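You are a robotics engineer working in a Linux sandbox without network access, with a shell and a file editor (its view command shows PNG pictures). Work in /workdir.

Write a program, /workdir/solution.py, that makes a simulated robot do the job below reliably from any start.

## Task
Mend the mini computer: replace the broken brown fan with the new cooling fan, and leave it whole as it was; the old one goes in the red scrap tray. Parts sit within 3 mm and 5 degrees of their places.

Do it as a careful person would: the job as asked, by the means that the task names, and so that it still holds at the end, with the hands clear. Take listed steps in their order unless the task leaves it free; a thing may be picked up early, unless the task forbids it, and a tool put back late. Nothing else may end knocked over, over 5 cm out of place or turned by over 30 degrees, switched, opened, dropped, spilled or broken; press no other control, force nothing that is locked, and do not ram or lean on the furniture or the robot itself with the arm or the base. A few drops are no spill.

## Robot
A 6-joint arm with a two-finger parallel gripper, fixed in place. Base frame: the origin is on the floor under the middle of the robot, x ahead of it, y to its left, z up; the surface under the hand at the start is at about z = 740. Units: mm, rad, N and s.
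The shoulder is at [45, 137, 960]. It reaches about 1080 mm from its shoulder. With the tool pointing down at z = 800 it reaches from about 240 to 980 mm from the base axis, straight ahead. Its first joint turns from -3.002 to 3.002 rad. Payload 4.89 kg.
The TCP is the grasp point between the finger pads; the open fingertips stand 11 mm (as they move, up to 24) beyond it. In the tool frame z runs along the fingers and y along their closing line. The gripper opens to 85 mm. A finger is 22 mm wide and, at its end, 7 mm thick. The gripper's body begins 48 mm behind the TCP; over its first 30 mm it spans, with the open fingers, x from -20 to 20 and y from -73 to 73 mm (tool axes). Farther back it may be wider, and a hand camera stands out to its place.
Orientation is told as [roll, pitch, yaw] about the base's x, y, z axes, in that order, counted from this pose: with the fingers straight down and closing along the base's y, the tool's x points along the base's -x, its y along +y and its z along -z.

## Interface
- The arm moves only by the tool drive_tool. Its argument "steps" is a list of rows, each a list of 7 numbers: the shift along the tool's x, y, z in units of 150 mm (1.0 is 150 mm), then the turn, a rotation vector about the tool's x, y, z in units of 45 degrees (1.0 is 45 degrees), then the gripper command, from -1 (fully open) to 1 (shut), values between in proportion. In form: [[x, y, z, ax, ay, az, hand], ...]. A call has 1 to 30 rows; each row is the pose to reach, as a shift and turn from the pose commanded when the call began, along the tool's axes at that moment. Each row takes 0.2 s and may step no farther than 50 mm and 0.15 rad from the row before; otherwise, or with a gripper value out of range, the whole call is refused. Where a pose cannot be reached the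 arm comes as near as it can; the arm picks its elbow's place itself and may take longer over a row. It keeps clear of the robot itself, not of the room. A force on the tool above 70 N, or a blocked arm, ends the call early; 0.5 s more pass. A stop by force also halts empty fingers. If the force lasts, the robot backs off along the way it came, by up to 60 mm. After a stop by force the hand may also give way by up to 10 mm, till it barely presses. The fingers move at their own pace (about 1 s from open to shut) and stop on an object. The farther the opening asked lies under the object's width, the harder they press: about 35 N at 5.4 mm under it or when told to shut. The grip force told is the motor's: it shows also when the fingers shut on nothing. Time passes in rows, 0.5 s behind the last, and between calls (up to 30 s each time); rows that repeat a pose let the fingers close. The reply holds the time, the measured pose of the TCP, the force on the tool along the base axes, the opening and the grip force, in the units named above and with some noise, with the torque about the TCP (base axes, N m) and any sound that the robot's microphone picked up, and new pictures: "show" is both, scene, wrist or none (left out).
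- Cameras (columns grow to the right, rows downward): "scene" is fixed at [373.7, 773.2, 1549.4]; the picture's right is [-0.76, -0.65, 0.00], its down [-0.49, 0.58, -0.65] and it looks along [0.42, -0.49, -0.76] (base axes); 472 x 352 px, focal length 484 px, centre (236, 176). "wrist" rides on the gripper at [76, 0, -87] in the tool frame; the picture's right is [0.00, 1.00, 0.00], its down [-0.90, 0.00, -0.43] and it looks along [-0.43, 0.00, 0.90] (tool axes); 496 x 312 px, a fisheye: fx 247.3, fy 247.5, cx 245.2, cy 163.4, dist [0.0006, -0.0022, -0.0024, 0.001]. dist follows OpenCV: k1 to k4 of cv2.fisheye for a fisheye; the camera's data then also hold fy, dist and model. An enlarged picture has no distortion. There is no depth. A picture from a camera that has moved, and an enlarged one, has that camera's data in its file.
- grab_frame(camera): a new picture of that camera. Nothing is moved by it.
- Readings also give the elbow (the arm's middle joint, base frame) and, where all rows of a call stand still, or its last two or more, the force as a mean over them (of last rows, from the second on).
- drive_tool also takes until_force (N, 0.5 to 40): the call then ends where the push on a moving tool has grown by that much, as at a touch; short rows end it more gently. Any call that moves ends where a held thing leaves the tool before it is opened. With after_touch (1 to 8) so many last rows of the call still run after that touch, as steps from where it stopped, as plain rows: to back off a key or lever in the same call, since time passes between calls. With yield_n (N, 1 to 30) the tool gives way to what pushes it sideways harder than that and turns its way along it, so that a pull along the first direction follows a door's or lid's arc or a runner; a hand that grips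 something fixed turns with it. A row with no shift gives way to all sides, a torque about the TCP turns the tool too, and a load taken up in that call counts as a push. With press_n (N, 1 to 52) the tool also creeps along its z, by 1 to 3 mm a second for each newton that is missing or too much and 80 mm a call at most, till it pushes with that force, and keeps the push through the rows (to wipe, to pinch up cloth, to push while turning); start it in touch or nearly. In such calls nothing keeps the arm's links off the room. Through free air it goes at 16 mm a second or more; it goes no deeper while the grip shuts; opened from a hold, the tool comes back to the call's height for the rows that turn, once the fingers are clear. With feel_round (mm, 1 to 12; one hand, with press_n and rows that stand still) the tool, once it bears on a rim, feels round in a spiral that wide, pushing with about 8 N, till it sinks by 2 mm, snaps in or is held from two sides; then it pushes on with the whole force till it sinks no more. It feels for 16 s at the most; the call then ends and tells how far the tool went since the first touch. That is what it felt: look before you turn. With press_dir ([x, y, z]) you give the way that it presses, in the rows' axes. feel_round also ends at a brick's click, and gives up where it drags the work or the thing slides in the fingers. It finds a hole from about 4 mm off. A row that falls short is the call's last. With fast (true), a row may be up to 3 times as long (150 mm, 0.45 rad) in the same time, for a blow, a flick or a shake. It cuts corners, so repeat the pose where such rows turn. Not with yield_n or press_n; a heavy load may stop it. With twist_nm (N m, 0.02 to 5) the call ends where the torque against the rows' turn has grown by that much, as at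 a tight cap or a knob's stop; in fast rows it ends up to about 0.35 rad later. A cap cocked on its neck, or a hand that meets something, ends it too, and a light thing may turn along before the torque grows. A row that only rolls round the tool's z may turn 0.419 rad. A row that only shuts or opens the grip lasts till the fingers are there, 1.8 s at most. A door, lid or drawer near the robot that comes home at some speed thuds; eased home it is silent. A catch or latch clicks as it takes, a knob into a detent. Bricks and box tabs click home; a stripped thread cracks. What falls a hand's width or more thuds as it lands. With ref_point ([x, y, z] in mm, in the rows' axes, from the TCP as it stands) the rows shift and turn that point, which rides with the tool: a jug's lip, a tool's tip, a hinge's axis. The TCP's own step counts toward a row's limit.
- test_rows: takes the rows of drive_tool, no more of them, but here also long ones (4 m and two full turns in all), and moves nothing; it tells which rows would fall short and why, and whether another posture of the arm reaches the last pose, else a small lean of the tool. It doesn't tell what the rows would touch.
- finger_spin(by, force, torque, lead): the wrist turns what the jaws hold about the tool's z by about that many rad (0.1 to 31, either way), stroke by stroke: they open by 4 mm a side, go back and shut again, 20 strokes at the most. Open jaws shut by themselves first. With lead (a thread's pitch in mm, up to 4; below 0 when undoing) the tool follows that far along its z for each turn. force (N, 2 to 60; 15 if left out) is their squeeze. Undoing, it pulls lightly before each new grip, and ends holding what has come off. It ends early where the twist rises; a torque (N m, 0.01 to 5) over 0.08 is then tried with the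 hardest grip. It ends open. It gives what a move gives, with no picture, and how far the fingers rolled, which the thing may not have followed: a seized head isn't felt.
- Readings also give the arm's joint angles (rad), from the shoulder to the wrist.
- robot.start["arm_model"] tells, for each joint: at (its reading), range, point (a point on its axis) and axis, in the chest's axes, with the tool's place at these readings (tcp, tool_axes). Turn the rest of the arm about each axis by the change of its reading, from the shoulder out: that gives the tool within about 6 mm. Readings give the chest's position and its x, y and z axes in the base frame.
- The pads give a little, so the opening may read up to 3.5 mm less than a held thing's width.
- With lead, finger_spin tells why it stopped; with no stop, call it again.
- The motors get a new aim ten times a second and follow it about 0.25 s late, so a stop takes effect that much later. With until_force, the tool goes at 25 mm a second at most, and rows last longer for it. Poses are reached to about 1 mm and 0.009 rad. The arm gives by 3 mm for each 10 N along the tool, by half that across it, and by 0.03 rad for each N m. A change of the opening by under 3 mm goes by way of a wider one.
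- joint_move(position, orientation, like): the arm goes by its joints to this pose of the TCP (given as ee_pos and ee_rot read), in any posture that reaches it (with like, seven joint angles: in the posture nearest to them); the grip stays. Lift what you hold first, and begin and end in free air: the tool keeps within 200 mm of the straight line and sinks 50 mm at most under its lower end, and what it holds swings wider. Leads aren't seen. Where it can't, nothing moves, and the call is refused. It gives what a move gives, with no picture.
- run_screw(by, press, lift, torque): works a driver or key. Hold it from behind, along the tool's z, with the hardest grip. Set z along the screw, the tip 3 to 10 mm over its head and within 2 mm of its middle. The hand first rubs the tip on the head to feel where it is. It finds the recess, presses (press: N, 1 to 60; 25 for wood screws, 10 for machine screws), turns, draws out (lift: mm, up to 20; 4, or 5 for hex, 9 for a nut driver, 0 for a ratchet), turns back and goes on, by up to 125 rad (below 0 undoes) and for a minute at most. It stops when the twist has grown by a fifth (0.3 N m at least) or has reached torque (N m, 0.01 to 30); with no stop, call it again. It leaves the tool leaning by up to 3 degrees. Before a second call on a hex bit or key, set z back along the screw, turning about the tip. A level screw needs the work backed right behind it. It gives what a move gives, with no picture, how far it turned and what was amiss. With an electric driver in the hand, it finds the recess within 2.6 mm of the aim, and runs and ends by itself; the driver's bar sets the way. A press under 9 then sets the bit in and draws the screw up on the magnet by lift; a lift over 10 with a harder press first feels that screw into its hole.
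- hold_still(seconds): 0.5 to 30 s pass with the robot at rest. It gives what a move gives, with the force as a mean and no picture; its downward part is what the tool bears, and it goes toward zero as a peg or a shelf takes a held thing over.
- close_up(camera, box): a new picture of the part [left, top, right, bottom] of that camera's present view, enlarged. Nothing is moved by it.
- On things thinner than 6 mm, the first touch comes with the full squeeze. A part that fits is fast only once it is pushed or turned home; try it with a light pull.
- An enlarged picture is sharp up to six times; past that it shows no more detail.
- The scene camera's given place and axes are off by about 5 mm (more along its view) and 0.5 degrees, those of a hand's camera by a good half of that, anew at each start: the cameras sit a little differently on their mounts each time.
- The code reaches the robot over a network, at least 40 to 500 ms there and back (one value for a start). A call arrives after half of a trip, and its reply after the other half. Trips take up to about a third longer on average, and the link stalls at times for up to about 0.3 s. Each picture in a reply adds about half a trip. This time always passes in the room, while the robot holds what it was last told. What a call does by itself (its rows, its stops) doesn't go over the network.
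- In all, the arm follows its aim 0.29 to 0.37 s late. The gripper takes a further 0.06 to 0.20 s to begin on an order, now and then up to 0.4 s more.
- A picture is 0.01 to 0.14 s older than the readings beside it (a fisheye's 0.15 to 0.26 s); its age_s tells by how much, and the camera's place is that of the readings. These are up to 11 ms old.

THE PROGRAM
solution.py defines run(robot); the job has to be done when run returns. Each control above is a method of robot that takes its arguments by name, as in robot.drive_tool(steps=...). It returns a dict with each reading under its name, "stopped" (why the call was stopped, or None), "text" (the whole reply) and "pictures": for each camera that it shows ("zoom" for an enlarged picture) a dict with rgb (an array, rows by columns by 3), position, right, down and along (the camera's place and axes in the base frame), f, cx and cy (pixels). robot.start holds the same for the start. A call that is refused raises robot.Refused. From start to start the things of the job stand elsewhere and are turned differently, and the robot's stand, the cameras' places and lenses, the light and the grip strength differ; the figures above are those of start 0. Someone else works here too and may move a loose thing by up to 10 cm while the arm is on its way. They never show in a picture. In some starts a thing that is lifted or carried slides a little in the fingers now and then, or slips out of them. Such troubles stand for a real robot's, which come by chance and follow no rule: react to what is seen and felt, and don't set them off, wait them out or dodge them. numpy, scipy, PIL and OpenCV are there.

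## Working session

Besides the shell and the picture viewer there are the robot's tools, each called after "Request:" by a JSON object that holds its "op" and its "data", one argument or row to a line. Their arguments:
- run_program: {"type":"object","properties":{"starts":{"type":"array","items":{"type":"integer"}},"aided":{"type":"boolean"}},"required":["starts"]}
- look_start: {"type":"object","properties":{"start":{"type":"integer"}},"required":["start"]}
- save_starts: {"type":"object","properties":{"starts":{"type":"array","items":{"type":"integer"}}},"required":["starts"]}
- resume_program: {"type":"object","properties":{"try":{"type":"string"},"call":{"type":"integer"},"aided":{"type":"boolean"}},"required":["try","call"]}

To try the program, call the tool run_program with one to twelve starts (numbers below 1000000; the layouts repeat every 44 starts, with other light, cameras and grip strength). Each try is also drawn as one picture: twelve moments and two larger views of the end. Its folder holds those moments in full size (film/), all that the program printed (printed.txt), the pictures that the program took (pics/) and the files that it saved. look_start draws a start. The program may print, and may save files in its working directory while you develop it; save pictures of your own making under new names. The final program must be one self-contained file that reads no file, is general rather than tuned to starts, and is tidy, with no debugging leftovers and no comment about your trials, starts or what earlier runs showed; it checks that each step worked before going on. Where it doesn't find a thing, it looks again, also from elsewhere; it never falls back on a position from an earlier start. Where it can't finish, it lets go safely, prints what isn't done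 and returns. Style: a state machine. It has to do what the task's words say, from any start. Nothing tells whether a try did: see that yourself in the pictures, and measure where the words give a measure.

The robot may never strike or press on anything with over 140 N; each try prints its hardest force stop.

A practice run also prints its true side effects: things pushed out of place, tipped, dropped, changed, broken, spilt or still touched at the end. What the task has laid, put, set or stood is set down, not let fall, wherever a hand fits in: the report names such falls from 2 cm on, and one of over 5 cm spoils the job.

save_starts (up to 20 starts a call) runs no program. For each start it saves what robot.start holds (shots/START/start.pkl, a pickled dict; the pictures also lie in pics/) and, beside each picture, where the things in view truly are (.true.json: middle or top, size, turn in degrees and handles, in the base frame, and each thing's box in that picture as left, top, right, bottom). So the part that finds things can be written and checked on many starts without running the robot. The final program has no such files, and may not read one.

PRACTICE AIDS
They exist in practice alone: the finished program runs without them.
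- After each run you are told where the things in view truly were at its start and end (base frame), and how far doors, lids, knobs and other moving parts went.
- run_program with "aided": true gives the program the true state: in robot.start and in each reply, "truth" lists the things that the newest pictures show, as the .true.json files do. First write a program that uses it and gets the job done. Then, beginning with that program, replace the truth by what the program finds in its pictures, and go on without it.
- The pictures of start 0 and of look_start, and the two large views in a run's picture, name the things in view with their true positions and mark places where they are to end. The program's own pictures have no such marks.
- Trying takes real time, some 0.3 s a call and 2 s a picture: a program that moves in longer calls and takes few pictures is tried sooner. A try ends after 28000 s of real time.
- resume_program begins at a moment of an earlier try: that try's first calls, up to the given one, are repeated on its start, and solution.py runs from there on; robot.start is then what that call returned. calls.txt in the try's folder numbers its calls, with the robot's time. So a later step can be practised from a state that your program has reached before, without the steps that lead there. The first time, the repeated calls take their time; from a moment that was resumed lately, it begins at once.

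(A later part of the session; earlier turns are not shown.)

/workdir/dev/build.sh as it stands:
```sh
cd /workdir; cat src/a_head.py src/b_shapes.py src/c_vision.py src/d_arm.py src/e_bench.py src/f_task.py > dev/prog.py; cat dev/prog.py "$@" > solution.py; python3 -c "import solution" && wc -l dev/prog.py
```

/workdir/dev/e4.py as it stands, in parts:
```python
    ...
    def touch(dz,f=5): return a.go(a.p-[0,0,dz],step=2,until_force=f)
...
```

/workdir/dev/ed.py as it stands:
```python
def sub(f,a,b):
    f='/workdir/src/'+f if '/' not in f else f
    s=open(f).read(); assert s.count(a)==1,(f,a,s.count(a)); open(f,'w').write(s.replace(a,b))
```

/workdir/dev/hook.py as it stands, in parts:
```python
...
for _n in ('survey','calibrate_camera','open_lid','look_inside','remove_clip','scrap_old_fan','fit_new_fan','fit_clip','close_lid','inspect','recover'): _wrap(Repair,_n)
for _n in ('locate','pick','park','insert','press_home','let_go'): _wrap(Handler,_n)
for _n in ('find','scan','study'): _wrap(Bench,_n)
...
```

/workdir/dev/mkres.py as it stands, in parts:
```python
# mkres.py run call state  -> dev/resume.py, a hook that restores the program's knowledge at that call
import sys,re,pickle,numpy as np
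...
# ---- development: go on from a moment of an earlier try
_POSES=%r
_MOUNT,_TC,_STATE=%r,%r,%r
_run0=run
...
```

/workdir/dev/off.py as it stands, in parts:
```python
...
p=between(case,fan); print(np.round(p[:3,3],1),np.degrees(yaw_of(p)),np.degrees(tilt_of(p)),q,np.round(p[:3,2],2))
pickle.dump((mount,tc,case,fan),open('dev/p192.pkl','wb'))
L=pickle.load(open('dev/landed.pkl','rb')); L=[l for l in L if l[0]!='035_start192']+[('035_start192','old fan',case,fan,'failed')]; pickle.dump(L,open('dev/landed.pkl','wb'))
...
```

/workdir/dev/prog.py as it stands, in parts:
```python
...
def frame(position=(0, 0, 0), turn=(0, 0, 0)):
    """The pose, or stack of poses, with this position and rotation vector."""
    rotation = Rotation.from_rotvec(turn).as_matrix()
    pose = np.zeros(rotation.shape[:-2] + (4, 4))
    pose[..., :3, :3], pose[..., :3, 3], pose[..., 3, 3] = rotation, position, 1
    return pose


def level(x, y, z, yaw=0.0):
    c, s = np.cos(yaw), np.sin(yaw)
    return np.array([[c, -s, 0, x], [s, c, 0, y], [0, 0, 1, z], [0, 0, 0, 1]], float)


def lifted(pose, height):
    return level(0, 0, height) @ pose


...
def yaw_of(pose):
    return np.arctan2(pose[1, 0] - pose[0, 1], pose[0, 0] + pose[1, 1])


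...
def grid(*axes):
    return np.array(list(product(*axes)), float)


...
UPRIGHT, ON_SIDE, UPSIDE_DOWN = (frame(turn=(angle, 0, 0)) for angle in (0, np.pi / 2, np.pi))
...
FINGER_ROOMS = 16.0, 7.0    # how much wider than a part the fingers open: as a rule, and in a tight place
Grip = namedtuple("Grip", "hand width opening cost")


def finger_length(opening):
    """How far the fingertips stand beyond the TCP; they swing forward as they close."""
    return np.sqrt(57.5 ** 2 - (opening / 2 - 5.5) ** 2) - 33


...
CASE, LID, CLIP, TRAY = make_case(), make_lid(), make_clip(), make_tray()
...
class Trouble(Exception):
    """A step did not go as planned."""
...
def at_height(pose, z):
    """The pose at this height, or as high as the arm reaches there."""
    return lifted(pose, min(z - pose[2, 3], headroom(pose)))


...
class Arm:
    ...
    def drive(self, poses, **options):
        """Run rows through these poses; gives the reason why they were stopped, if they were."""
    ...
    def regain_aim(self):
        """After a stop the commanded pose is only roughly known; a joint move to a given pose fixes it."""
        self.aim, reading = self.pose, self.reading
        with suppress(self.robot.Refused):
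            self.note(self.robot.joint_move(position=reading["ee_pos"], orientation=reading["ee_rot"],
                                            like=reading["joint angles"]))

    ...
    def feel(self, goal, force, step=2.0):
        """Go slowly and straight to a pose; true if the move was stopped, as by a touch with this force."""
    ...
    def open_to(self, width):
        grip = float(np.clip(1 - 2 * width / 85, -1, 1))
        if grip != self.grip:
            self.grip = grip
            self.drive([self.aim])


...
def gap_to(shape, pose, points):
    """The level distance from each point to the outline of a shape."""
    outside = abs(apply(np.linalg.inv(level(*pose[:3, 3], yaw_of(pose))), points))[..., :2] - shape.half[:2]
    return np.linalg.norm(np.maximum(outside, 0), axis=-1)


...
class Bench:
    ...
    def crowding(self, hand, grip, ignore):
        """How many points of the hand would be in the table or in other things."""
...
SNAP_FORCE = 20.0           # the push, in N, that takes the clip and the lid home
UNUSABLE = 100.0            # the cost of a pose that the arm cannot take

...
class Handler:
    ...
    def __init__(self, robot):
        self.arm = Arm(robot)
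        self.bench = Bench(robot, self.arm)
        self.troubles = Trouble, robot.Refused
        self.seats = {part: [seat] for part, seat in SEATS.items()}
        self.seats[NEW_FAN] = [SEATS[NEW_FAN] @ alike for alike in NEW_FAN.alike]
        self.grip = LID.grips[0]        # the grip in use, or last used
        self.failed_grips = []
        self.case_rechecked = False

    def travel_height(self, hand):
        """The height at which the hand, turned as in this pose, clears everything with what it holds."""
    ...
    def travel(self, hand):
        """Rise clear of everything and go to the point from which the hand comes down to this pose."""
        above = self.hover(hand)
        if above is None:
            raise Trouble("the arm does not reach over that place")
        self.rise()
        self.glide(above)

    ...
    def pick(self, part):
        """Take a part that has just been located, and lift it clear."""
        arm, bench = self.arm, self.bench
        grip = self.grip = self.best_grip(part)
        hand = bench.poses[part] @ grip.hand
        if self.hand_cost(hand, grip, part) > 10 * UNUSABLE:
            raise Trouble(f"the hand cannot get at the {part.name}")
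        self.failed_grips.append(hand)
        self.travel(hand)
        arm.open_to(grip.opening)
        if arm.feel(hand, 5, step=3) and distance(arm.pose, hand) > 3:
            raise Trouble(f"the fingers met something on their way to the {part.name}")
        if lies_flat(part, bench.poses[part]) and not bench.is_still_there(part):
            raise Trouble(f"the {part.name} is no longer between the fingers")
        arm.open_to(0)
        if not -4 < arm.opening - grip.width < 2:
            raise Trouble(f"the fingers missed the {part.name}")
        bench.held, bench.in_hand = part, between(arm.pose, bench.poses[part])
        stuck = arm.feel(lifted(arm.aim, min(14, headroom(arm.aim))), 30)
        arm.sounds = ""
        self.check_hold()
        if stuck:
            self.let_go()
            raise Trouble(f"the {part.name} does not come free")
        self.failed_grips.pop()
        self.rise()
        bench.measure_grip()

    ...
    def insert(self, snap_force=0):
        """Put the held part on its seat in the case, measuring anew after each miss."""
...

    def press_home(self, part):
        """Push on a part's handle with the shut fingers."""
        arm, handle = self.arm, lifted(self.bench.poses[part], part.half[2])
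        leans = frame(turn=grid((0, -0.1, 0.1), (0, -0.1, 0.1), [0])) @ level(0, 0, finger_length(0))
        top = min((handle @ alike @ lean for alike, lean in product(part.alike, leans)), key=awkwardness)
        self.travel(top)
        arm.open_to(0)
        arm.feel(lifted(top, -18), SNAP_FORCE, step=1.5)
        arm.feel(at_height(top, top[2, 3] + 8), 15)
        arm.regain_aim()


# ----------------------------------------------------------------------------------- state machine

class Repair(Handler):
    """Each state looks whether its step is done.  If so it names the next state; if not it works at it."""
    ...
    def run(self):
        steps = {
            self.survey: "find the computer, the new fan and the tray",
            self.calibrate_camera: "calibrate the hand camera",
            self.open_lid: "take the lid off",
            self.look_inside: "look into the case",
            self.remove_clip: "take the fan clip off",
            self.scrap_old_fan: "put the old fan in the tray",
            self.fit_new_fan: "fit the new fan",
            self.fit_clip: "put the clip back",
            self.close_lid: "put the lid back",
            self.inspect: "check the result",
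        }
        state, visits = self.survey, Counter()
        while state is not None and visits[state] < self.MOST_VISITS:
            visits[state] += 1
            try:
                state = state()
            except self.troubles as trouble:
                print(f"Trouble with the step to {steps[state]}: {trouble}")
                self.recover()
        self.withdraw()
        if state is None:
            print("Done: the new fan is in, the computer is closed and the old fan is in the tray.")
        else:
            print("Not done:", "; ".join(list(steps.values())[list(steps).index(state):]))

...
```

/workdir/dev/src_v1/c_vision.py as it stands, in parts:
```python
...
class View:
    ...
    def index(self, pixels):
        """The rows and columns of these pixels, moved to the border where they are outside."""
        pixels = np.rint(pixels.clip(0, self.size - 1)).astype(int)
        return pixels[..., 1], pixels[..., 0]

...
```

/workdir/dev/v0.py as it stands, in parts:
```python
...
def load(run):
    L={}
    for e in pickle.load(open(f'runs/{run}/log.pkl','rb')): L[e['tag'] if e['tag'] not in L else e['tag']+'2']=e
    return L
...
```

```bash
cd /workdir && python3 - <<'E'
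import sys,pickle,numpy as np; sys.path.insert(0,'dev')
from ed import sub
s=open('src/f_task.py').read()
a=s.index('    def press_home(self, part):'); b=s.index('# ----------------------------------------------------------------------------------- state machine')
s=s[:a]+'''    def touch(self, part, spot, force):
        """Come down on a spot of a part with the shut fingers, until they push with this force."""
        turns = [level(0, 0, 0, k * np.pi / 2) for k in range(4)]
        leans = frame(turn=grid((0, -0.1, 0.1), (0, -0.1, 0.1), [0])) @ level(0, 0, finger_length(0))
        hands = (spot @ turn @ lean for turn, lean in product(turns, leans))
        hand = min(hands, key=partial(self.hand_cost, grip=SHUT, part=part))
        self.travel(hand)
        self.arm.open_to(0)
        self.arm.feel(lifted(hand, -18), force, step=1.5)

    def lift_off(self):
        self.arm.feel(at_height(self.arm.aim, self.arm.aim[2, 3] + 20), 15)
        self.arm.regain_aim()

    def press_home(self, part):
        self.touch(part, lifted(self.bench.poses[part], part.half[2]), SNAP_FORCE)
        self.lift_off()

    def drag(self, part):
        """Draw a part towards the middle of the case with the fingertips."""
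        arm, pose, case = self.arm, self.bench.poses[part], self.bench.poses[CASE]
        way = (case - pose)[:3, 3] * (1, 1, 0)
        way *= min(DRAG_LENGTH / np.linalg.norm(way), 1)
        self.touch(part, lifted(level(*pose[:3, 3], yaw_of(case)), part.half[2]), 3)
        arm.drive([level(*share * way) @ arm.aim for share in np.linspace(0, 1, 30)], press_n=4, until_force=8)
        self.lift_off()


'''+s[b:]
open('src/f_task.py','w').write(s)
sub('f_task.py','''UNUSABLE = 100.0 ''','''DRAG_LENGTH = 30.0          # how far a hemmed-in part is drawn at a time
HEMMED_IN = 15              # the crowding from which a grip is unlikely to work
UNUSABLE = 100.0 ''')
sub('b_shapes.py','''Grip = namedtuple("Grip", "hand width opening cost")
''','''Grip = namedtuple("Grip", "hand width opening cost")
SHUT = Grip(UPRIGHT, 0, 0, 0)
''')
sub('f_task.py','''        self.case_rechecked = False

''','''        self.case_rechecked = self.just_dragged = False

''')
sub('f_task.py','''        self.failed_grips.append(hand)
''','''        in_case = gap_to(CASE, bench.poses[CASE], bench.poses[part][None, :3, 3])[0] == 0
        self.just_dragged = in_case and not self.just_dragged and bench.crowding(hand, grip, part) > HEMMED_IN
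        if self.just_dragged:
            self.drag(part)
            raise Trouble(f"the {part.name} was hemmed in and has been drawn aside")
        self.failed_grips.append(hand)
''')
s=open('dev/hook.py').read().replace("'press_home','let_go')","'press_home','let_go','drag')"); open('dev/hook.py','w').write(s)
# resume data for 035_start192
exec(open('src/a_head.py').read())
mount,tc,case,fan=pickle.load(open('dev/p192.pkl','rb')); r=np.radians
P={'lid':level(399,411,752,r(-97)),'tray':level(809,266,752.5,r(-144)),'new fan':level(655,210,747.5,r(-124)),'case':case,'clip':level(520,241,747.5,yaw_of(case)+np.pi/2),'old fan':fan}
L=open('dev/resume.py').read().split('\n')
L[2]='_POSES=%r'%{k:v.tolist() for k,v in P.items()}; L[3]='_MOUNT,_TC,_STATE=%r,%r,%r'%(mount.tolist(),np.array(tc).tolist(),'scrap_old_fan')
open('dev/res192.py','w').write('\n'.join(L))
open('dev/stop.py','w').write('''
# ---- practice only: end once the first step is done
Repair.MOST_VISITS=7
for _n in ('remove_clip','scrap_old_fan','fit_new_fan','fit_clip','close_lid'):
    if _n!=_STATE: setattr(Repair,_n,(lambda: lambda s: None)())
''')
E
sh dev/build.sh dev/hook.py dev/res192.py dev/stop.py; awk 'length>120' dev/prog.py
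```

```text
1343 dev/prog.py
```

Request:
{"op": "resume_program", "data": {
  "try": "035_start192",
  "call": 78,
  "aided": true
}}

```text
start 192: the program ran to its end; ended at 686 s after 151 calls; force stops 0; side effects: none; picture: runs/036_start192/film.png
truly, at the start (base frame, mm): mini computer case middle [629.0, 474.0, 770.0], turned -97.0 degrees; cooling fan middle [655.0, 210.0, 747.0], turned -124.0 degrees; vented lid middle [629.0, 474.0, 805.0], turned -97.0 degrees; red scrap tray top [809.0, 266.0, 744.0], turned -144.0 degrees
truly, at the end (base frame, mm): mini computer case middle [629.0, 474.0, 770.0], turned -97.0 degrees; cooling fan middle [655.0, 210.0, 747.0], turned -124.0 degrees; blue fan clip middle [520.0, 241.0, 747.0], turned -97.0 degrees; vented lid middle [399.0, 411.0, 752.0], turned -97.0 degrees; broken brown fan middle [810.0, 266.0, 751.0], turned 36.0 degrees; red scrap tray top [809.0, 266.0, 744.0], turned -144.0 degrees; red scrap tray middle [809.0, 266.0, 752.0], turned -144.0 degrees
Trouble with the step to put the old fan in the tray: the old fan was hemmed in and has been drawn aside
Trouble with the step to put the old fan in the tray: the old fan hangs askew and has to be taken anew
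Trouble with the step to put the old fan in the tray: stopped in row 13: the held thing left the tool; the commanded pose is now t
Done: the new fan is in, the computer is closed and the old fan is in the tray.
```

```bash
cd /workdir; grep -v "attitude" runs/036_start192/log.txt | sed -n '/pick old fan/,$p' | cut -c1-210 | grep -v "drive.* 10[12][0-9]\.[0-9] yaw" | head -120
```

```text
 239.8 c23  pick old fan
 239.8 c23    grip w 50 o 57.0 at [ 0. 34. 18.] rel tilt 45   642.8  436.2  803.4 yaw   -9.4 tilt 15.9 cost 38.5
 239.8 c23  drag old fan
 244.2 c24        drive   662.5  431.7  851.1 yaw   -7.5 tilt  0.2 err [-1.  -1.2 -0.9] F [0.3, 0.1, -0.6] o 59.8  
 246.1 c25        drive   662.5  431.7  851.1 yaw   -7.5 tilt  0.2 err [-1.  -1.2 -0.9] F [0.0, -0.2, 0.3] o 0.0  
 251.1 c26        drive   663.7  432.9  809.9 yaw   -7.5 tilt  0.2 err [ 0.2 -0.  24.9] F [0.9, -0.2, 0.1] o 0.0  stopped in row 22: the force on the tool changed by as much as was ask
 251.1 c27          TRUTH broken brown fan [661.0, 438.0, 773.0] -106.0 25
 254.1 c27        drive   658.9  437.7  810.9 yaw   -7.4 tilt  0.2 err [ 15.  -17.9   1. ] F [-0.2, -0.1, 0.0] o 0.0  stopped in row 12: the force on the tool changed by as much as was ask
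 254.1 c28          TRUTH broken brown fan [662.0, 440.0, 772.0] -100.0 32
 257.2 c28        drive   659.0  437.7  831.1 yaw   -7.5 tilt  0.3 err [ 15.1 -17.9   1.2] F [0.0, -0.5, -1.2] o 0.0  
 258.3 c29    TROUBLE the old fan was hemmed in and has been drawn aside
 258.3 c29  PRINT Trouble with the step to put the old fan in the tray: the old fan was hemmed in and has been drawn aside
 258.3 c29  recover
 258.3 c29  let_go
 260.2 c30        drive   659.1  437.7  831.1 yaw   -7.5 tilt  0.3 err [0.1 0.  0. ] F [-0.2, -0.3, 0.1] o 57.2  
 262.5 c31        drive   658.8  437.9  855.9 yaw   -7.5 tilt  0.3 err [-0.1  0.2 -0.2] F [0.2, -0.2, -0.1] o 57.2  
 263.6 c32  scrap_old_fan
 263.6 c32  locate old fan
 263.6 c32  study old fan
 281.5 c38     fit#3 old fan   662.6  438.9  772.4 yaw   79.4 tilt 32.2 q 0.77 FALLEN 150.0 13s
 309.2 c44     fit#4 old fan   662.9  438.9  771.6 yaw   80.3 tilt 29.8 q 0.70 FALLEN 25.0 14s
 338.0 c50     fit#5 old fan   662.6  439.0  771.9 yaw   79.4 tilt 32.0 q 0.78 FALLEN 50.0 13s
 366.4 c56     fit#6 old fan   662.5  439.3  772.5 yaw  169.5 tilt 32.0 q 0.72 FALLEN 25.0 14s
 366.4 c56  locate tray
 384.8 c57        drive   810.0  265.6  853.0 yaw  -54.0 tilt  0.2 err [-0.4 -0.1  1. ] F [-0.4, -0.3, 0.1] o 57.2  
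 384.8 c58     fit#7 tray   810.7  265.6  752.5 yaw -143.9 tilt  0.0 q 0.86 e0.80 
 384.8 c58  pick old fan
 384.8 c58    grip w 50 o 66.0 at [ 0. 34. 18.] rel tilt 45   643.6  442.7  805.7 yaw  -10.6 tilt 13.0 cost 8.4
 389.4 c59        drive   633.1  444.3  852.3 yaw  -10.7 tilt 13.0 err [ 0.1 -0.1  0.3] F [0.2, 0.5, -0.6] o 57.2  
 390.7 c60        drive   633.1  444.2  852.3 yaw  -10.7 tilt 13.0 err [ 0.1 -0.2  0.3] F [0.3, 0.6, -0.2] o 65.9  
 394.8 c61        drive   642.9  442.3  806.2 yaw  -10.7 tilt 13.0 err [-0.7 -0.4  0.5] F [-0.5, 0.0, 0.1] o 65.9  
 394.8 c62          TRUTH broken brown fan [663.0, 439.0, 772.0] -100.0 32
 397.0 c62        drive   642.8  442.4  806.3 yaw  -10.7 tilt 13.1 err [-0.8 -0.3  0.6] F [-0.5, -1.0, 0.6] o 49.8  
 397.0 c63          TRUTH broken brown fan [663.0, 439.0, 784.0] -100.0 32
 399.5 c63        drive   643.7  442.7  818.8 yaw  -10.7 tilt 13.0 err [ 0.1  0.  -0.9] F [0.7, 0.3, 0.8] o 49.8  
 399.5 c64          TRUTH broken brown fan [663.0, 439.0, 836.0] -100.0 32
 401.8 c64        drive   643.3  442.4  870.6 yaw  -10.7 tilt 13.0 err [-0.3 -0.3  0.9] F [0.4, 0.5, 0.0] o 49.8  
 401.8 c65     fit#8 old fan   660.7  439.2  838.6 yaw   80.9 tilt 32.4 q 0.69 e0.58 6d
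 401.8 c65    in hand True [ 10.1   0.1 -35.2] [36.  35.2 86.3]
 401.8 c65    TROUBLE the old fan hangs askew and has to be taken anew
 401.8 c65  PRINT Trouble with the step to put the old fan in the tray: the old fan hangs askew and has to be taken anew
 401.8 c65  recover
 401.8 c65  park
 401.8 c66          TRUTH broken brown fan [565.0, 276.0, 824.0] -44.0 4
 407.2 c66        drive   541.2  251.3  845.0 yaw   45.0 tilt 41.1 err [-0.   0.3 -0.1] F [0.4, 0.3, 0.6] o 49.8  
 407.2 c67     fit#9 old fan   565.9  275.0  823.6 yaw  135.8 tilt  3.7 q 0.86 e0.77 6d
 407.2 c67    in hand True [ 11.8  -0.9 -38.7] [35.  35.1 85.7]
 407.2 c68          TRUTH broken brown fan [605.0, 316.0, 748.0] -44.0 0
 414.5 c68        drive   581.0  290.7  767.3 yaw   45.6 tilt 41.2 err [-4.7 -5.3 10.8] F [0.4, -0.2, 0.0] o 49.8  stopped in row 29: the force on the tool changed by as much as was ask
 414.5 c69     fit#10 old fan   603.0  313.8  743.6 yaw  134.5 tilt 11.8 q 0.89 e0.84 6d
 414.5 c69    in hand True [  8.3   0.3 -38.8] [40.6 41.8 81.9]
 414.5 c69    lower -> -5.7
 414.5 c69  let_go
 414.5 c70          TRUTH broken brown fan [605.0, 315.0, 747.0] -44.0 0
 416.9 c70        drive   581.0  290.6  767.5 yaw   45.6 tilt 40.7 err [ 0.5 -0.1  0.5] F [0.0, 0.0, -1.3] o 66.1  
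 419.2 c71        drive   569.4  278.2  784.7 yaw   45.6 tilt 40.7 err [ 0.3 -0.7 -1.3] F [0.3, 0.4, -0.1] o 66.1  
 420.3 c72  let_go
 422.6 c73        drive   557.5  266.8  803.3 yaw   45.6 tilt 40.7 err [-0.6  0.3 -0.3] F [-0.3, 0.5, 0.3] o 66.1  
 423.7 c74  scrap_old_fan
 423.7 c74  locate old fan
 425.6 c75        drive   557.3  266.2  852.6 yaw   45.6 tilt 40.7 err [-0.2 -0.6  0.6] F [-0.2, 0.3, 0.7] o 66.1  
 425.6 c75  study old fan
 444.1 c81     fit#11 old fan   605.3  314.4  747.3 yaw   46.1 tilt  0.4 q 0.76 FALLEN 150.0 12s
 471.0 c87     fit#12 old fan   605.6  314.2  747.1 yaw  -43.7 tilt  0.3 q 0.72 FALLEN 25.0 13s
 498.6 c93     fit#13 old fan   605.2  314.6  747.1 yaw -133.7 tilt  0.5 q 0.81 FALLEN 50.0 12s
 525.3 c99     fit#14 old fan   605.1  314.5  747.4 yaw  136.3 tilt  0.4 q 0.73 FALLEN 25.0 12s
 525.3 c99  locate tray
 543.1 c100       drive   723.3  277.1  936.1 yaw   40.3 tilt  0.1 err [0.5 0.4 0.1] F [-0.4, -0.5, 0.2] o 66.1  
 548.4 c101       drive   811.4  265.8  852.7 yaw  -53.8 tilt  0.2 err [0.7 0.2 0.7] F [-0.5, 0.1, -0.2] o 66.1  
 548.4 c102    fit#15 tray   810.5  265.7  752.5 yaw -143.8 tilt  0.0 q 0.88 e0.82 
 548.4 c102 pick old fan
 552.4 c103       drive   605.5  314.3  851.0 yaw  -43.7 tilt  0.2 err [ 0.4 -0.2 -1. ] F [-0.7, 0.7, 0.4] o 66.1  
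 559.3 c104       drive   605.0  314.4  763.7 yaw  -43.7 tilt  0.2 err [-0.1 -0.1 -0.1] F [0.4, 0.1, 0.5] o 66.1  
 559.3 c105    fit#16 old fan   605.1  314.5  747.4 yaw  136.3 tilt  0.0 q 0.95 e0.92 6d
 559.3 c106         TRUTH broken brown fan [604.0, 315.0, 747.0] -44.0 0
 562.2 c106       drive   605.1  314.4  763.8 yaw  -43.7 tilt  0.2 err [-0.  -0.1  0. ] F [-0.8, -0.4, -0.5] o 50.1  
 562.2 c107         TRUTH broken brown fan [605.0, 315.0, 762.0] -44.0 0
 564.7 c107       drive   605.5  314.9  778.0 yaw  -43.7 tilt  0.2 err [0.4 0.4 0.2] F [1.9, 0.4, -0.9] o 50.1  
 564.7 c108         TRUTH broken brown fan [605.0, 314.0, 824.0] -44.0 0
 567.1 c108       drive   605.9  313.5  840.4 yaw  -43.7 tilt  0.2 err [ 0.8 -1.   0.5] F [-0.1, -0.1, 0.1] o 50.1  
 567.1 c109    fit#17 old fan   605.4  313.3  824.0 yaw  136.3 tilt  0.2 q 0.94 e0.89 6d
 567.1 c109   in hand True [ -0.2  -0.5 -16.4] [ 1.0e-01 -4.0e-01 -1.8e+02]
 567.1 c110         TRUTH broken brown fan [689.0, 296.0, 747.0] -48.0 0
 571.0 c110       drive   776.3  272.9  840.4 yaw  -52.6 tilt  0.2 err [-34.6   7.4   0.5] F [-0.2, -0.3, 0.2] o 0.3  stopped in row 13: the held thing left the tool; the commanded pose is
 572.1 c111   TROUBLE stopped in row 13: the held thing left the tool; the commanded pose is now the measured one
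 572.1 c111 PRINT Trouble with the step to put the old fan in the tray: stopped in row 13: the held thing left the tool; the commanded pose is now the measured one
 572.1 c111 recover
 572.1 c111 let_go
 574.0 c112       drive   776.2  272.6  840.2 yaw  -52.5 tilt  0.3 err [-0.1 -0.3 -0.2] F [-0.6, -1.1, -0.1] o 66.1  
 576.3 c113       drive   776.6  272.2  865.1 yaw  -52.5 tilt  0.3 err [ 0.3 -0.6 -0.3] F [-0.5, -0.9, 0.7] o 66.1  
 577.4 c114 scrap_old_fan
 577.4 c114 locate old fan
 579.1 c115       drive   776.6  272.4  870.3 yaw  -52.5 tilt  0.3 err [0.  0.2 0.1] F [0.6, 0.0, -1.0] o 66.1  
 579.1 c115 study old fan
 595.7 c121    fit#18 old fan   689.9  294.7  747.5 yaw  -48.0 tilt  1.1 q 0.77 FALLEN 150.0 10s
 620.9 c127    fit#19 old fan   689.9  294.7  746.7 yaw  131.6 tilt  0.8 q 0.76 FALLEN 25.0 10s
 620.9 c127 locate tray
 634.8 c128       drive   811.1  267.3  852.4 yaw  -54.0 tilt  0.2 err [0.6 1.6 0.4] F [0.5, 0.1, -0.4] o 66.1  
 634.8 c129    fit#20 tray   810.5  265.8  752.5 yaw -143.8 tilt  0.0 q 0.86 e0.80 
 634.8 c129 pick old fan
 638.2 c130       drive   689.4  294.5  852.7 yaw  -48.6 tilt  0.2 err [-0.5 -0.2  0.7] F [0.0, -0.3, 1.0] o 66.1  
 645.1 c131       drive   689.7  294.5  764.1 yaw  -48.6 tilt  0.2 err [-0.2 -0.2  0.3] F [-0.9, -0.3, -0.4] o 66.1  
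 645.1 c132    fit#21 old fan   689.8  294.6  747.5 yaw  131.5 tilt  0.0 q 0.96 e0.94 6d
 645.1 c133         TRUTH broken brown fan [689.0, 295.0, 748.0] -49.0 0
 648.0 c133       drive   689.6  294.5  764.3 yaw  -48.6 tilt  0.2 err [-0.3 -0.2  0.5] F [-0.6, 0.2, -0.8] o 50.4  
 648.0 c134         TRUTH broken brown fan [690.0, 295.0, 762.0] -49.0 0
 650.5 c134       drive   690.2  294.2  778.4 yaw  -48.6 tilt  0.2 err [ 0.3 -0.5  0.6] F [0.1, -0.2, -0.3] o 50.4  
 650.5 c135         TRUTH broken brown fan [690.0, 295.0, 819.0] -49.0 1
 652.8 c135       drive   690.6  294.7  840.4 yaw  -48.6 tilt  0.2 err [ 0.7 -0.   0. ] F [-0.4, -0.5, -0.3] o 50.4  
 652.8 c136    fit#22 old fan   690.1  294.4  819.0 yaw  131.3 tilt  1.6 q 0.94 e0.91 6d
 652.8 c136   in hand True [ -0.1  -0.5 -21.4] [-2.500e+00 -1.000e-01  1.798e+02]
 652.8 c137         TRUTH broken brown fan [690.0, 295.0, 824.0] -49.0 1
 655.2 c137       drive   690.4  294.5  845.6 yaw  -48.6 tilt  0.2 err [ 0.5 -0.2 -0. ] F [-0.1, -0.3, 0.3] o 50.4  
 655.2 c138         TRUTH broken brown fan [811.0, 267.0, 824.0] 36.0 0
 660.1 c138       drive   812.5  267.6  844.8 yaw   36.4 tilt  1.4 err [ 0.1 -0.2 -0.1] F [0.5, 0.8, 0.1] o 50.4  
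 660.1 c139    fit#23 old fan   811.9  266.0  823.9 yaw -143.7 tilt  0.0 q 0.96 e0.93 6d
 660.1 c139   in hand True [ -0.9  -0.9 -20.9] [ -2.2   0.  179.9]
 660.1 c140         TRUTH broken brown fan [810.0, 266.0, 751.0] 36.0 0
 666.8 c140       drive   811.3  266.9  772.8 yaw   36.4 tilt  1.4 err [ 0.2 -0.5 14.8] F [0.6, -1.0, 0.6] o 50.4  stopped in row 27: the force on the tool changed by as much as was ask
 666.8 c140   lower -> 0.4
```

```bash
cd /workdir; ls; ls src dev; ls runs | tail; wc -l src/*
```

```text
dev
pics
runs
shots
solution.py
src
start0
dev:
blind.py
build.sh
col.py
colstat.py
ctx.sh
dims.py
dims2.py
drop.py
drops.py
e1.py
e2.py
e3.py
e4.py
e5.py
ed.py
fanturn.py
far.py
flip.py
fv.py
g1.py
g2.py
g3.py
hook.py
inside.py
landed.pkl
landed.py
logsheet.py
m0.png
m1.png
m2.png
mkres.py
mont.py
movedcase.py
off.py
p192.pkl
par.py
prog.py
reach.py
rect.py
res.py
res192.py
resume.py
s.png
s1.png
sheet.py
short.py
slips.py
src_v1
src_v2
src_v3
src_v4
src_v5
src_v6
stat.pkl
stat.py
stop.py
sum.py
t1.py
t2.py
t3.py
t4.py
t5.py
t6.py
tl.py
v0.py
x1.py
xlib.py

src:
a_head.py
b_shapes.py
c_vision.py
d_arm.py
e_bench.py
f_task.py
035_start191
035_start192
035_start193
035_start194
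035_start195
035_start196
035_start197
035_start198
035_start199
036_start192
   89 src/a_head.py
  175 src/b_shapes.py
  278 src/c_vision.py
  144 src/d_arm.py
  197 src/e_bench.py
  460 src/f_task.py
 1343 total
```

```bash
cd /workdir; cat src/f_task.py
```

```text
# ---------------------------------------------------------------------------------------- handling

HOVER_Z = 852.0             # the least height from which the empty hand looks at a thing
CLEARANCE = 16.0            # how far the hand and its load pass over the highest thing on the table
SNAP_FORCE = 20.0           # the push, in N, that takes the clip and the lid home
DRAG_LENGTH = 30.0          # how far a hemmed-in part is drawn at a time
HEMMED_IN = 15              # the crowding from which a grip is unlikely to work
UNUSABLE = 100.0            # the cost of a pose that the arm cannot take


def awkwardness(hand):
    """A cost for a twisted wrist and for a leaning hand, the more so if it leans away from the robot."""
    room, twist = posture(hand)
    unusable = max(abs(twist), abs(polar(hand)[3])) > 2.8 or tilt_of(hand) > 0.9 or room < 10 or meets_body(hand)
    return abs(twist) + 3 * tilt_of(hand) + 6 * max(hand[:3, 2] @ outward(hand), 0) + UNUSABLE * unusable


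class Handler:
    """Picks parts up and puts them down, looking before and checking after."""

    def __init__(self, robot):
        self.arm = Arm(robot)
        self.bench = Bench(robot, self.arm)
        self.troubles = Trouble, robot.Refused
        self.seats = {part: [seat] for part, seat in SEATS.items()}
        self.seats[NEW_FAN] = [SEATS[NEW_FAN] @ alike for alike in NEW_FAN.alike]
        self.grip = LID.grips[0]        # the grip in use, or last used
        self.failed_grips = []
        self.case_rechecked = self.just_dragged = False

    def travel_height(self, hand):
        """The height at which the hand, turned as in this pose, clears everything with what it holds."""
        bench = self.bench
        points, least = hand_points(40, 56), HOVER_Z
        if bench.held is not None:
            points, least = np.r_[points, apply(bench.in_hand, bench.held.corners)], TABLE_Z
        return max(least, bench.skyline() + CLEARANCE - (points @ hand[2, :3]).min())

    def hover(self, hand):
        """The pose above everything from which the hand comes down to this one; None if that is out of reach."""
        height = self.travel_height(hand)
        above = drawn_up(hand @ level(0, 0, (height - hand[2, 3]) / max(hand[2, 2], 0.6)), height)
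        return None if above[2, 3] < height - 6 or meets_body(above) else above

    def glide(self, goal):
        if not np.allclose(goal[:3], self.arm.aim[:3], atol=[0.01, 0.01, 0.01, 1.5]):
            self.arm.move(goal, 40 if self.bench.held is None else 25)
        self.check_hold()

    def rise(self):
        aim = self.arm.aim
        self.glide(max(aim, drawn_up(aim, self.travel_height(aim)), key=lambda pose: pose[2, 3]))

    def travel(self, hand):
        """Rise clear of everything and go to the point from which the hand comes down to this pose."""
        above = self.hover(hand)
        if above is None:
            raise Trouble("the arm does not reach over that place")
        self.rise()
        self.glide(above)

    def lost_hold(self):
        """True if the fingers have just lost their part."""
        bench, part = self.bench, self.bench.held
        if part is None or abs(self.arm.opening - self.grip.width) < 4:
            return False
        bench.record(part, self.arm.pose @ bench.in_hand)
        bench.held = None
        return True

    def check_hold(self):
        if self.lost_hold():
            raise Trouble("the part slipped out of the fingers")

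    def hand_cost(self, hand, grip, part):
        """A cost for having the hand in this pose, with the fingers open round a part."""
        cost = awkwardness(hand)
        if cost >= UNUSABLE or self.hover(hand) is None:
            return cost + 10 * UNUSABLE
        return cost + self.bench.crowding(hand, grip, part)

    def best_grip(self, part):
        """The grip with room for the fingers that suits the arm, here and at the part's seat."""
        pose, case = self.bench.poses[part], self.bench.poses[CASE]

        def cost(grip):
            hand = pose @ grip.hand
            later = min(awkwardness(case @ seat @ grip.hand) for seat in self.seats[part])
            failures = sum(np.allclose(failed, hand, atol=[0.1, 0.1, 0.1, 4]) for failed in self.failed_grips)
            return grip.cost + self.hand_cost(hand, grip, part) + min(later, 20) / 2 + 4 * failures

        return min((grip for grip in part.grips if tilt_of(pose @ grip.hand) < 1.3), key=cost)

    def viewpoint(self, shape):
        pose = self.bench.poses[shape]
        if shape in SEATS:
            return pose @ self.best_grip(shape).hand
        return min((pose @ level(0, 0, 20, yaw) for yaw in (np.pi / 2, -np.pi / 2)), key=awkwardness)

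    def measure_from_above(self, shape):
        """Go over a thing that lies flat and measure it; true if it was seen there."""
        for _ in range(3):
            known = self.bench.poses[shape]
            self.travel(self.viewpoint(shape))
            if not self.bench.measure(shape):
                return False
            if distance(known, self.bench.poses[shape]) < 15:
                break
        return True

    def locate(self, shape):
        """Measure a thing, searching for it if it is not where it was: nearby, fallen over, and anywhere."""
        bench = self.bench
        if lies_flat(shape, bench.poses[shape]):
            if self.measure_from_above(shape) or bench.find(shape, 1) and self.measure_from_above(shape):
                return
        self.rise()
        if not (bench.study(shape) or bench.find(shape) and bench.study(shape)):
            raise Trouble(f"the {shape.name} is nowhere to be seen")

    def pick(self, part):
        """Take a part that has just been located, and lift it clear."""
        arm, bench = self.arm, self.bench
        grip = self.grip = self.best_grip(part)
        hand = bench.poses[part] @ grip.hand
        if self.hand_cost(hand, grip, part) > 10 * UNUSABLE:
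            raise Trouble(f"the hand cannot get at the {part.name}")
        in_case = gap_to(CASE, bench.poses[CASE], bench.poses[part][None, :3, 3])[0] == 0
        self.just_dragged = in_case and not self.just_dragged and bench.crowding(hand, grip, part) > HEMMED_IN
        if self.just_dragged:
            self.drag(part)
            raise Trouble(f"the {part.name} was hemmed in and has been drawn aside")
        self.failed_grips.append(hand)
        self.travel(hand)
        arm.open_to(grip.opening)
        if arm.feel(hand, 5, step=3) and distance(arm.pose, hand) > 3:
            raise Trouble(f"the fingers met something on their way to the {part.name}")
        if lies_flat(part, bench.poses[part]) and not bench.is_still_there(part):
            raise Trouble(f"the {part.name} is no longer between the fingers")
        arm.open_to(0)
        if not -4 < arm.opening - grip.width < 2:
            raise Trouble(f"the fingers missed the {part.name}")
        bench.held, bench.in_hand = part, between(arm.pose, bench.poses[part])
        stuck = arm.feel(lifted(arm.aim, min(14, headroom(arm.aim))), 30)
        arm.sounds = ""
        self.check_hold()
        if stuck:
            self.let_go()
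            raise Trouble(f"the {part.name} does not come free")
        self.failed_grips.pop()
        self.rise()
        bench.measure_grip()

    def hangs_askew(self):
        return tilt_of(self.bench.in_hand) > 0.32

    def check_straight(self):
        if self.hangs_askew():
            raise Trouble(f"the {self.bench.held.name} hangs askew and has to be taken anew")

    def hand_for(self, places):
        """The place that suits the hand best, and the hand's pose with the held part there."""
        to_hand, part = np.linalg.inv(self.bench.in_hand), self.bench.held
        best = min(places, key=lambda place: 8 * tilt_of(place) + self.hand_cost(place @ to_hand, self.grip, part))
        return best, best @ to_hand

    def lower(self, place, force, step):
        """Lower the held part to a place until it touches; gives how far above that place it stopped."""
        arm, bench = self.arm, self.bench
        goals = (lifted(place, -depth) @ np.linalg.inv(bench.in_hand) for depth in (12 + 0.6 * force, 40))
        touched = any(arm.feel(goal, force, step) for goal in goals)
        self.check_hold()
        if abs((arm.pose @ bench.in_hand)[2, 3] - place[2, 3]) > 2:
            bench.measure_grip()
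        return (arm.pose @ bench.in_hand)[2, 3] - place[2, 3] if touched else np.inf

    def let_go(self, place=None):
        """Open the fingers and draw them back; a held part is then expected at the place, if one is given."""
        arm, bench = self.arm, self.bench
        if bench.held is not None:
            bench.record(bench.held, arm.pose @ bench.in_hand if place is None else place)
            bench.held = None
        arm.open_to(self.grip.opening)
        back = min(25, headroom(arm.aim))
        if arm.aim[2, 3] < HOVER_Z and back > 1:
            arm.feel(arm.aim @ level(0, 0, back), 15, step=4)
        arm.regain_aim()

    def set_down(self, places, leeway=5.0):
        """Set the held part down in one of these poses; false if it meets something higher than the leeway."""
        place, hand = self.hand_for(places)
        self.travel(hand)
        self.bench.measure_grip()
        if self.lower(place, 4, 3) > leeway:
            self.rise()
            return False
        self.let_go(place)
        return True

    def park(self):
        """Lay the held part on a free piece of the table, as nearly upright as the hand can."""
        bench, part = self.bench, self.bench.held
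        for leeway in 5, 10, 40:
            place = bench.parking_place(part)
            places = [place @ alike for alike in part.alike]
            if self.hangs_askew():
                turns = product(np.arange(8) * np.pi / 4, np.linspace(-0.88, 0.88, 23))
                places += [level(0, 0, 0, yaw) @ frame(turn=(0, pitch, 0)) @ bench.in_hand for yaw, pitch in turns]
                for pose in places:
                    pose[:3, 3] = *place[:2, 3], TABLE_Z + part.rest_height(pose)
            if self.set_down(places, leeway):
                return
            bench.bare &= gap_to(part, place, bench.cells) > 0
        raise Trouble(f"the {part.name} cannot be set down")

    def confirm_case(self):
        """Measure the case past the held part; failing that, park the part and measure with an empty hand."""
        confirmed = self.bench.measure(CASE, spread=3.0) or self.case_rechecked
        if not confirmed:
            self.park()
            self.locate(CASE)
        self.case_rechecked = not confirmed
        return confirmed

    def insert(self, snap_force=0):
        """Put the held part on its seat in the case, measuring anew after each miss."""
        arm, bench, part = self.arm, self.bench, self.bench.held
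        for nudge in (0, 0), (0, 0), (0.8, 0.8), (-0.8, -0.8):
            self.check_straight()
            self.travel(self.hand_for([bench.poses[CASE] @ seat for seat in self.seats[part]])[1])
            if part is not LID and not self.confirm_case():
                return
            if not bench.measure_grip():
                raise Trouble(f"the {part.name} does not sit in the fingers as it should")
            self.check_straight()
            place, hand = self.hand_for([bench.poses[CASE] @ seat @ level(*nudge, 0) for seat in self.seats[part]])
            arm.feel(at_height(hand, min(arm.aim[2, 3], hand[2, 3] + 14)), 5)
            self.check_hold()
            if abs(self.lower(place, 8, 1.2)) < 2.5:
                if snap_force:
                    self.lower(place, snap_force, 1.2)
                self.let_go(place)
                return
            arm.feel(at_height(arm.aim, arm.aim[2, 3] + 8), 30)
            arm.regain_aim()
        raise Trouble(f"the {part.name} does not go onto its seat")

    def touch(self, part, spot, force):
        """Come down on a spot of a part with the shut fingers, until they push with this force."""
        turns = [level(0, 0, 0, k * np.pi / 2) for k in range(4)]
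        leans = frame(turn=grid((0, -0.1, 0.1), (0, -0.1, 0.1), [0])) @ level(0, 0, finger_length(0))
        hands = (spot @ turn @ lean for turn, lean in product(turns, leans))
        hand = min(hands, key=partial(self.hand_cost, grip=SHUT, part=part))
        self.travel(hand)
        self.arm.open_to(0)
        self.arm.feel(lifted(hand, -18), force, step=1.5)

    def lift_off(self):
        self.arm.feel(at_height(self.arm.aim, self.arm.aim[2, 3] + 20), 15)
        self.arm.regain_aim()

    def press_home(self, part):
        self.touch(part, lifted(self.bench.poses[part], part.half[2]), SNAP_FORCE)
        self.lift_off()

    def drag(self, part):
        """Draw a part towards the middle of the case with the fingertips."""
        arm, pose, case = self.arm, self.bench.poses[part], self.bench.poses[CASE]
        way = (case - pose)[:3, 3] * (1, 1, 0)
        way *= min(DRAG_LENGTH / np.linalg.norm(way), 1)
        self.touch(part, lifted(level(*pose[:3, 3], yaw_of(case)), part.half[2]), 3)
        arm.drive([level(*share * way) @ arm.aim for share in np.linspace(0, 1, 30)], press_n=4, until_force=8)
        self.lift_off()


# ----------------------------------------------------------------------------------- state machine

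class Repair(Handler):
    """Each state looks whether its step is done.  If so it names the next state; if not it works at it."""

    MOST_VISITS = 12

    def run(self):
        steps = {
            self.survey: "find the computer, the new fan and the tray",
            self.calibrate_camera: "calibrate the hand camera",
            self.open_lid: "take the lid off",
            self.look_inside: "look into the case",
            self.remove_clip: "take the fan clip off",
            self.scrap_old_fan: "put the old fan in the tray",
            self.fit_new_fan: "fit the new fan",
            self.fit_clip: "put the clip back",
            self.close_lid: "put the lid back",
            self.inspect: "check the result",
        }
        state, visits = self.survey, Counter()
        while state is not None and visits[state] < self.MOST_VISITS:
            visits[state] += 1
            try:
                state = state()
            except self.troubles as trouble:
                print(f"Trouble with the step to {steps[state]}: {trouble}")
                self.recover()
        self.withdraw()
        if state is None:
            print("Done: the new fan is in, the computer is closed and the old fan is in the tray.")
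        else:
            print("Not done:", "; ".join(list(steps.values())[list(steps).index(state):]))

    def survey(self):
        arm, bench = self.arm, self.bench
        bench.poses.clear()
        scene = bench.wide_view("scene")
        for shape in LID, TRAY, NEW_FAN:
            bench.scan(shape, "scene", scene)
        if LID not in bench.poses and not bench.find(LID):
            raise Trouble("the computer is nowhere to be seen")
        azimuth = polar(bench.poses[LID])[1]
        for radius, side in (680, 0), (520, 0.2), (520, -0.2):
            arm.move(from_polar(radius, azimuth + side, LOOKOUT_Z))
            view = bench.wide_view("wrist")
            for shape in LID, TRAY, NEW_FAN:
                if shape not in bench.poses or (side == 0 and not bench.measure(shape, spread=10.0)):
                    bench.scan(shape, "wrist", view)
            bench.poses[CASE] = lifted(bench.poses[LID], -SEATS[LID][2, 3])
        for shape in TRAY, NEW_FAN:
            if shape not in bench.poses and not bench.find(shape):
                raise Trouble(f"the {shape.name} is nowhere to be seen")
        return self.calibrate_camera

    def calibrate_camera(self):
        bench = self.bench
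        lid, views, poses = bench.poses[LID], [], []
        radius, azimuth = polar(lid)[:2]
        for back, height, turn in (50, 900, np.pi / 2), (70, 890, 0), (0, 860, 0):
            hands = [level(*from_polar(radius - back, azimuth, 800)[:3, 3], yaw_of(lid) + turn + k) for k in (0, np.pi)]
            self.arm.move(at_height(min(hands, key=awkwardness), height))
            views.append(bench.close_view(LID, lid, 15))
            pose, quality = fit(LID, views[-1:], lid, (6, 6, 6, 0.005, 0.005, 0.06))
            if quality < GOOD_FIT:
                return self.survey
            poses.append(pose)
        mount, lid, misfit = calibrate(views, poses)
        if misfit > 0.8:
            return self.survey
        bench.mounts["wrist"], bench.depth_doubt["wrist"] = mount, 0.0
        bench.poses.update({LID: lid, CASE: lifted(lid, -SEATS[LID][2, 3])})
        return self.open_lid

    def lies_aside(self, part):
        pose, case = self.bench.poses[part], self.bench.poses[CASE]
        on_table = abs(pose[2, 3] - TABLE_Z - part.rest_height()) < 3 and tilt_of(pose) < 0.06
        return on_table and gap_to(CASE, case, pose[None, :3, 3])[0] > 5

    def is_seated(self, part):
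        seat, pose = self.bench.poses[CASE] @ SEATS[part], self.bench.poses[part]
        return distance(seat, pose) < 2.2 and any(angle_between(seat @ alike, pose) < 0.05 for alike in part.alike)

    def in_tray(self, part):
        corners = apply(between(self.bench.poses[TRAY], self.bench.poses[part]), part.corners)
        return (abs(corners[:, :2]) < TRAY.half[:2] - 2).all() and corners[:, 2].min() < -5

    def open_lid(self):
        self.locate(LID)
        if self.lies_aside(LID):
            return self.look_inside
        self.pick(LID)
        self.park()
        return self.open_lid

    def look_inside(self):
        """The closed case looks the same both ways round; its insides tell which way it stands."""
        bench = self.bench
        closed = bench.poses[CASE]
        self.travel(self.viewpoint(CASE))
        if not any(bench.measure(CASE, closed @ alike) for alike in LID.alike):
            self.locate(CASE)
        case = bench.poses[CASE]
        self.seats[LID] = [SEATS[LID] @ LID.alike[int(between(closed, case)[0, 0] < 0)]]
        bench.poses.update({part: case @ SEATS[part] for part in (CLIP, OLD_FAN)})
        return self.remove_clip

    def remove_clip(self):
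        self.locate(CLIP)
        if self.lies_aside(CLIP):
            return self.scrap_old_fan
        self.pick(CLIP)
        self.park()
        return self.remove_clip

    def bin_old_fan(self):
        """Work at the old fan; true once it is seen in the tray."""
        bench = self.bench
        self.locate(OLD_FAN)
        self.locate(TRAY)
        if self.in_tray(OLD_FAN):
            return True
        if tilt_of(bench.poses[OLD_FAN]) > np.pi / 2:
            bench.poses[OLD_FAN] = bench.poses[OLD_FAN] @ UPSIDE_DOWN       # scrap may lie either way up
        self.pick(OLD_FAN)
        self.check_straight()
        middle = lifted(bench.poses[TRAY], TRAY_FLOOR - TRAY.half[2] + OLD_FAN.half[2])
        if not self.set_down([middle @ alike for alike in OLD_FAN.alike]):
            raise Trouble("the old fan meets something above the floor of the tray")
        return False

    def scrap_old_fan(self):
        return self.fit_new_fan if self.bin_old_fan() else self.scrap_old_fan

    def fit_new_fan(self):
        self.locate(NEW_FAN)
        if self.is_seated(NEW_FAN):
            return self.fit_clip
        self.pick(NEW_FAN)
        self.insert()
        return self.fit_new_fan

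    def snap_on(self, part):
        """Work at a part that snaps on; true once it is seen on its seat and was heard to snap."""
        arm = self.arm
        self.locate(part)
        if self.is_seated(part):
            if arm.sounds.rfind("snap") <= arm.sounds.rfind("pop"):
                self.press_home(part)
            if arm.sounds.rfind("snap") > arm.sounds.rfind("pop"):
                return True
        self.pick(part)
        self.insert(SNAP_FORCE)
        return False

    def fit_clip(self):
        return self.close_lid if self.snap_on(CLIP) else self.fit_clip

    def close_lid(self):
        if self.lies_aside(LID):
            self.locate(CASE)
        return self.inspect if self.snap_on(LID) else self.close_lid

    def inspect(self):
        return None if self.bin_old_fan() else self.inspect

    def recover(self):
        """Free the hand so that the step can begin afresh: park its part, or else lower it where it is."""
        arm = self.arm
        for remedy in self.park, self.park, self.park, lambda: arm.feel(at_height(arm.aim, TABLE_Z), 4):
            if not self.lost_hold() and self.bench.held is not None:
                with suppress(*self.troubles):
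                    remedy()
        with suppress(*self.troubles):
            self.let_go()

    def withdraw(self):
        with suppress(*self.troubles):
            self.rise()
            self.arm.move(from_polar(550, polar(self.arm.aim)[1], LOOKOUT_Z))
            self.arm.open_to(85)


def run(robot):
    Repair(robot).run()
```

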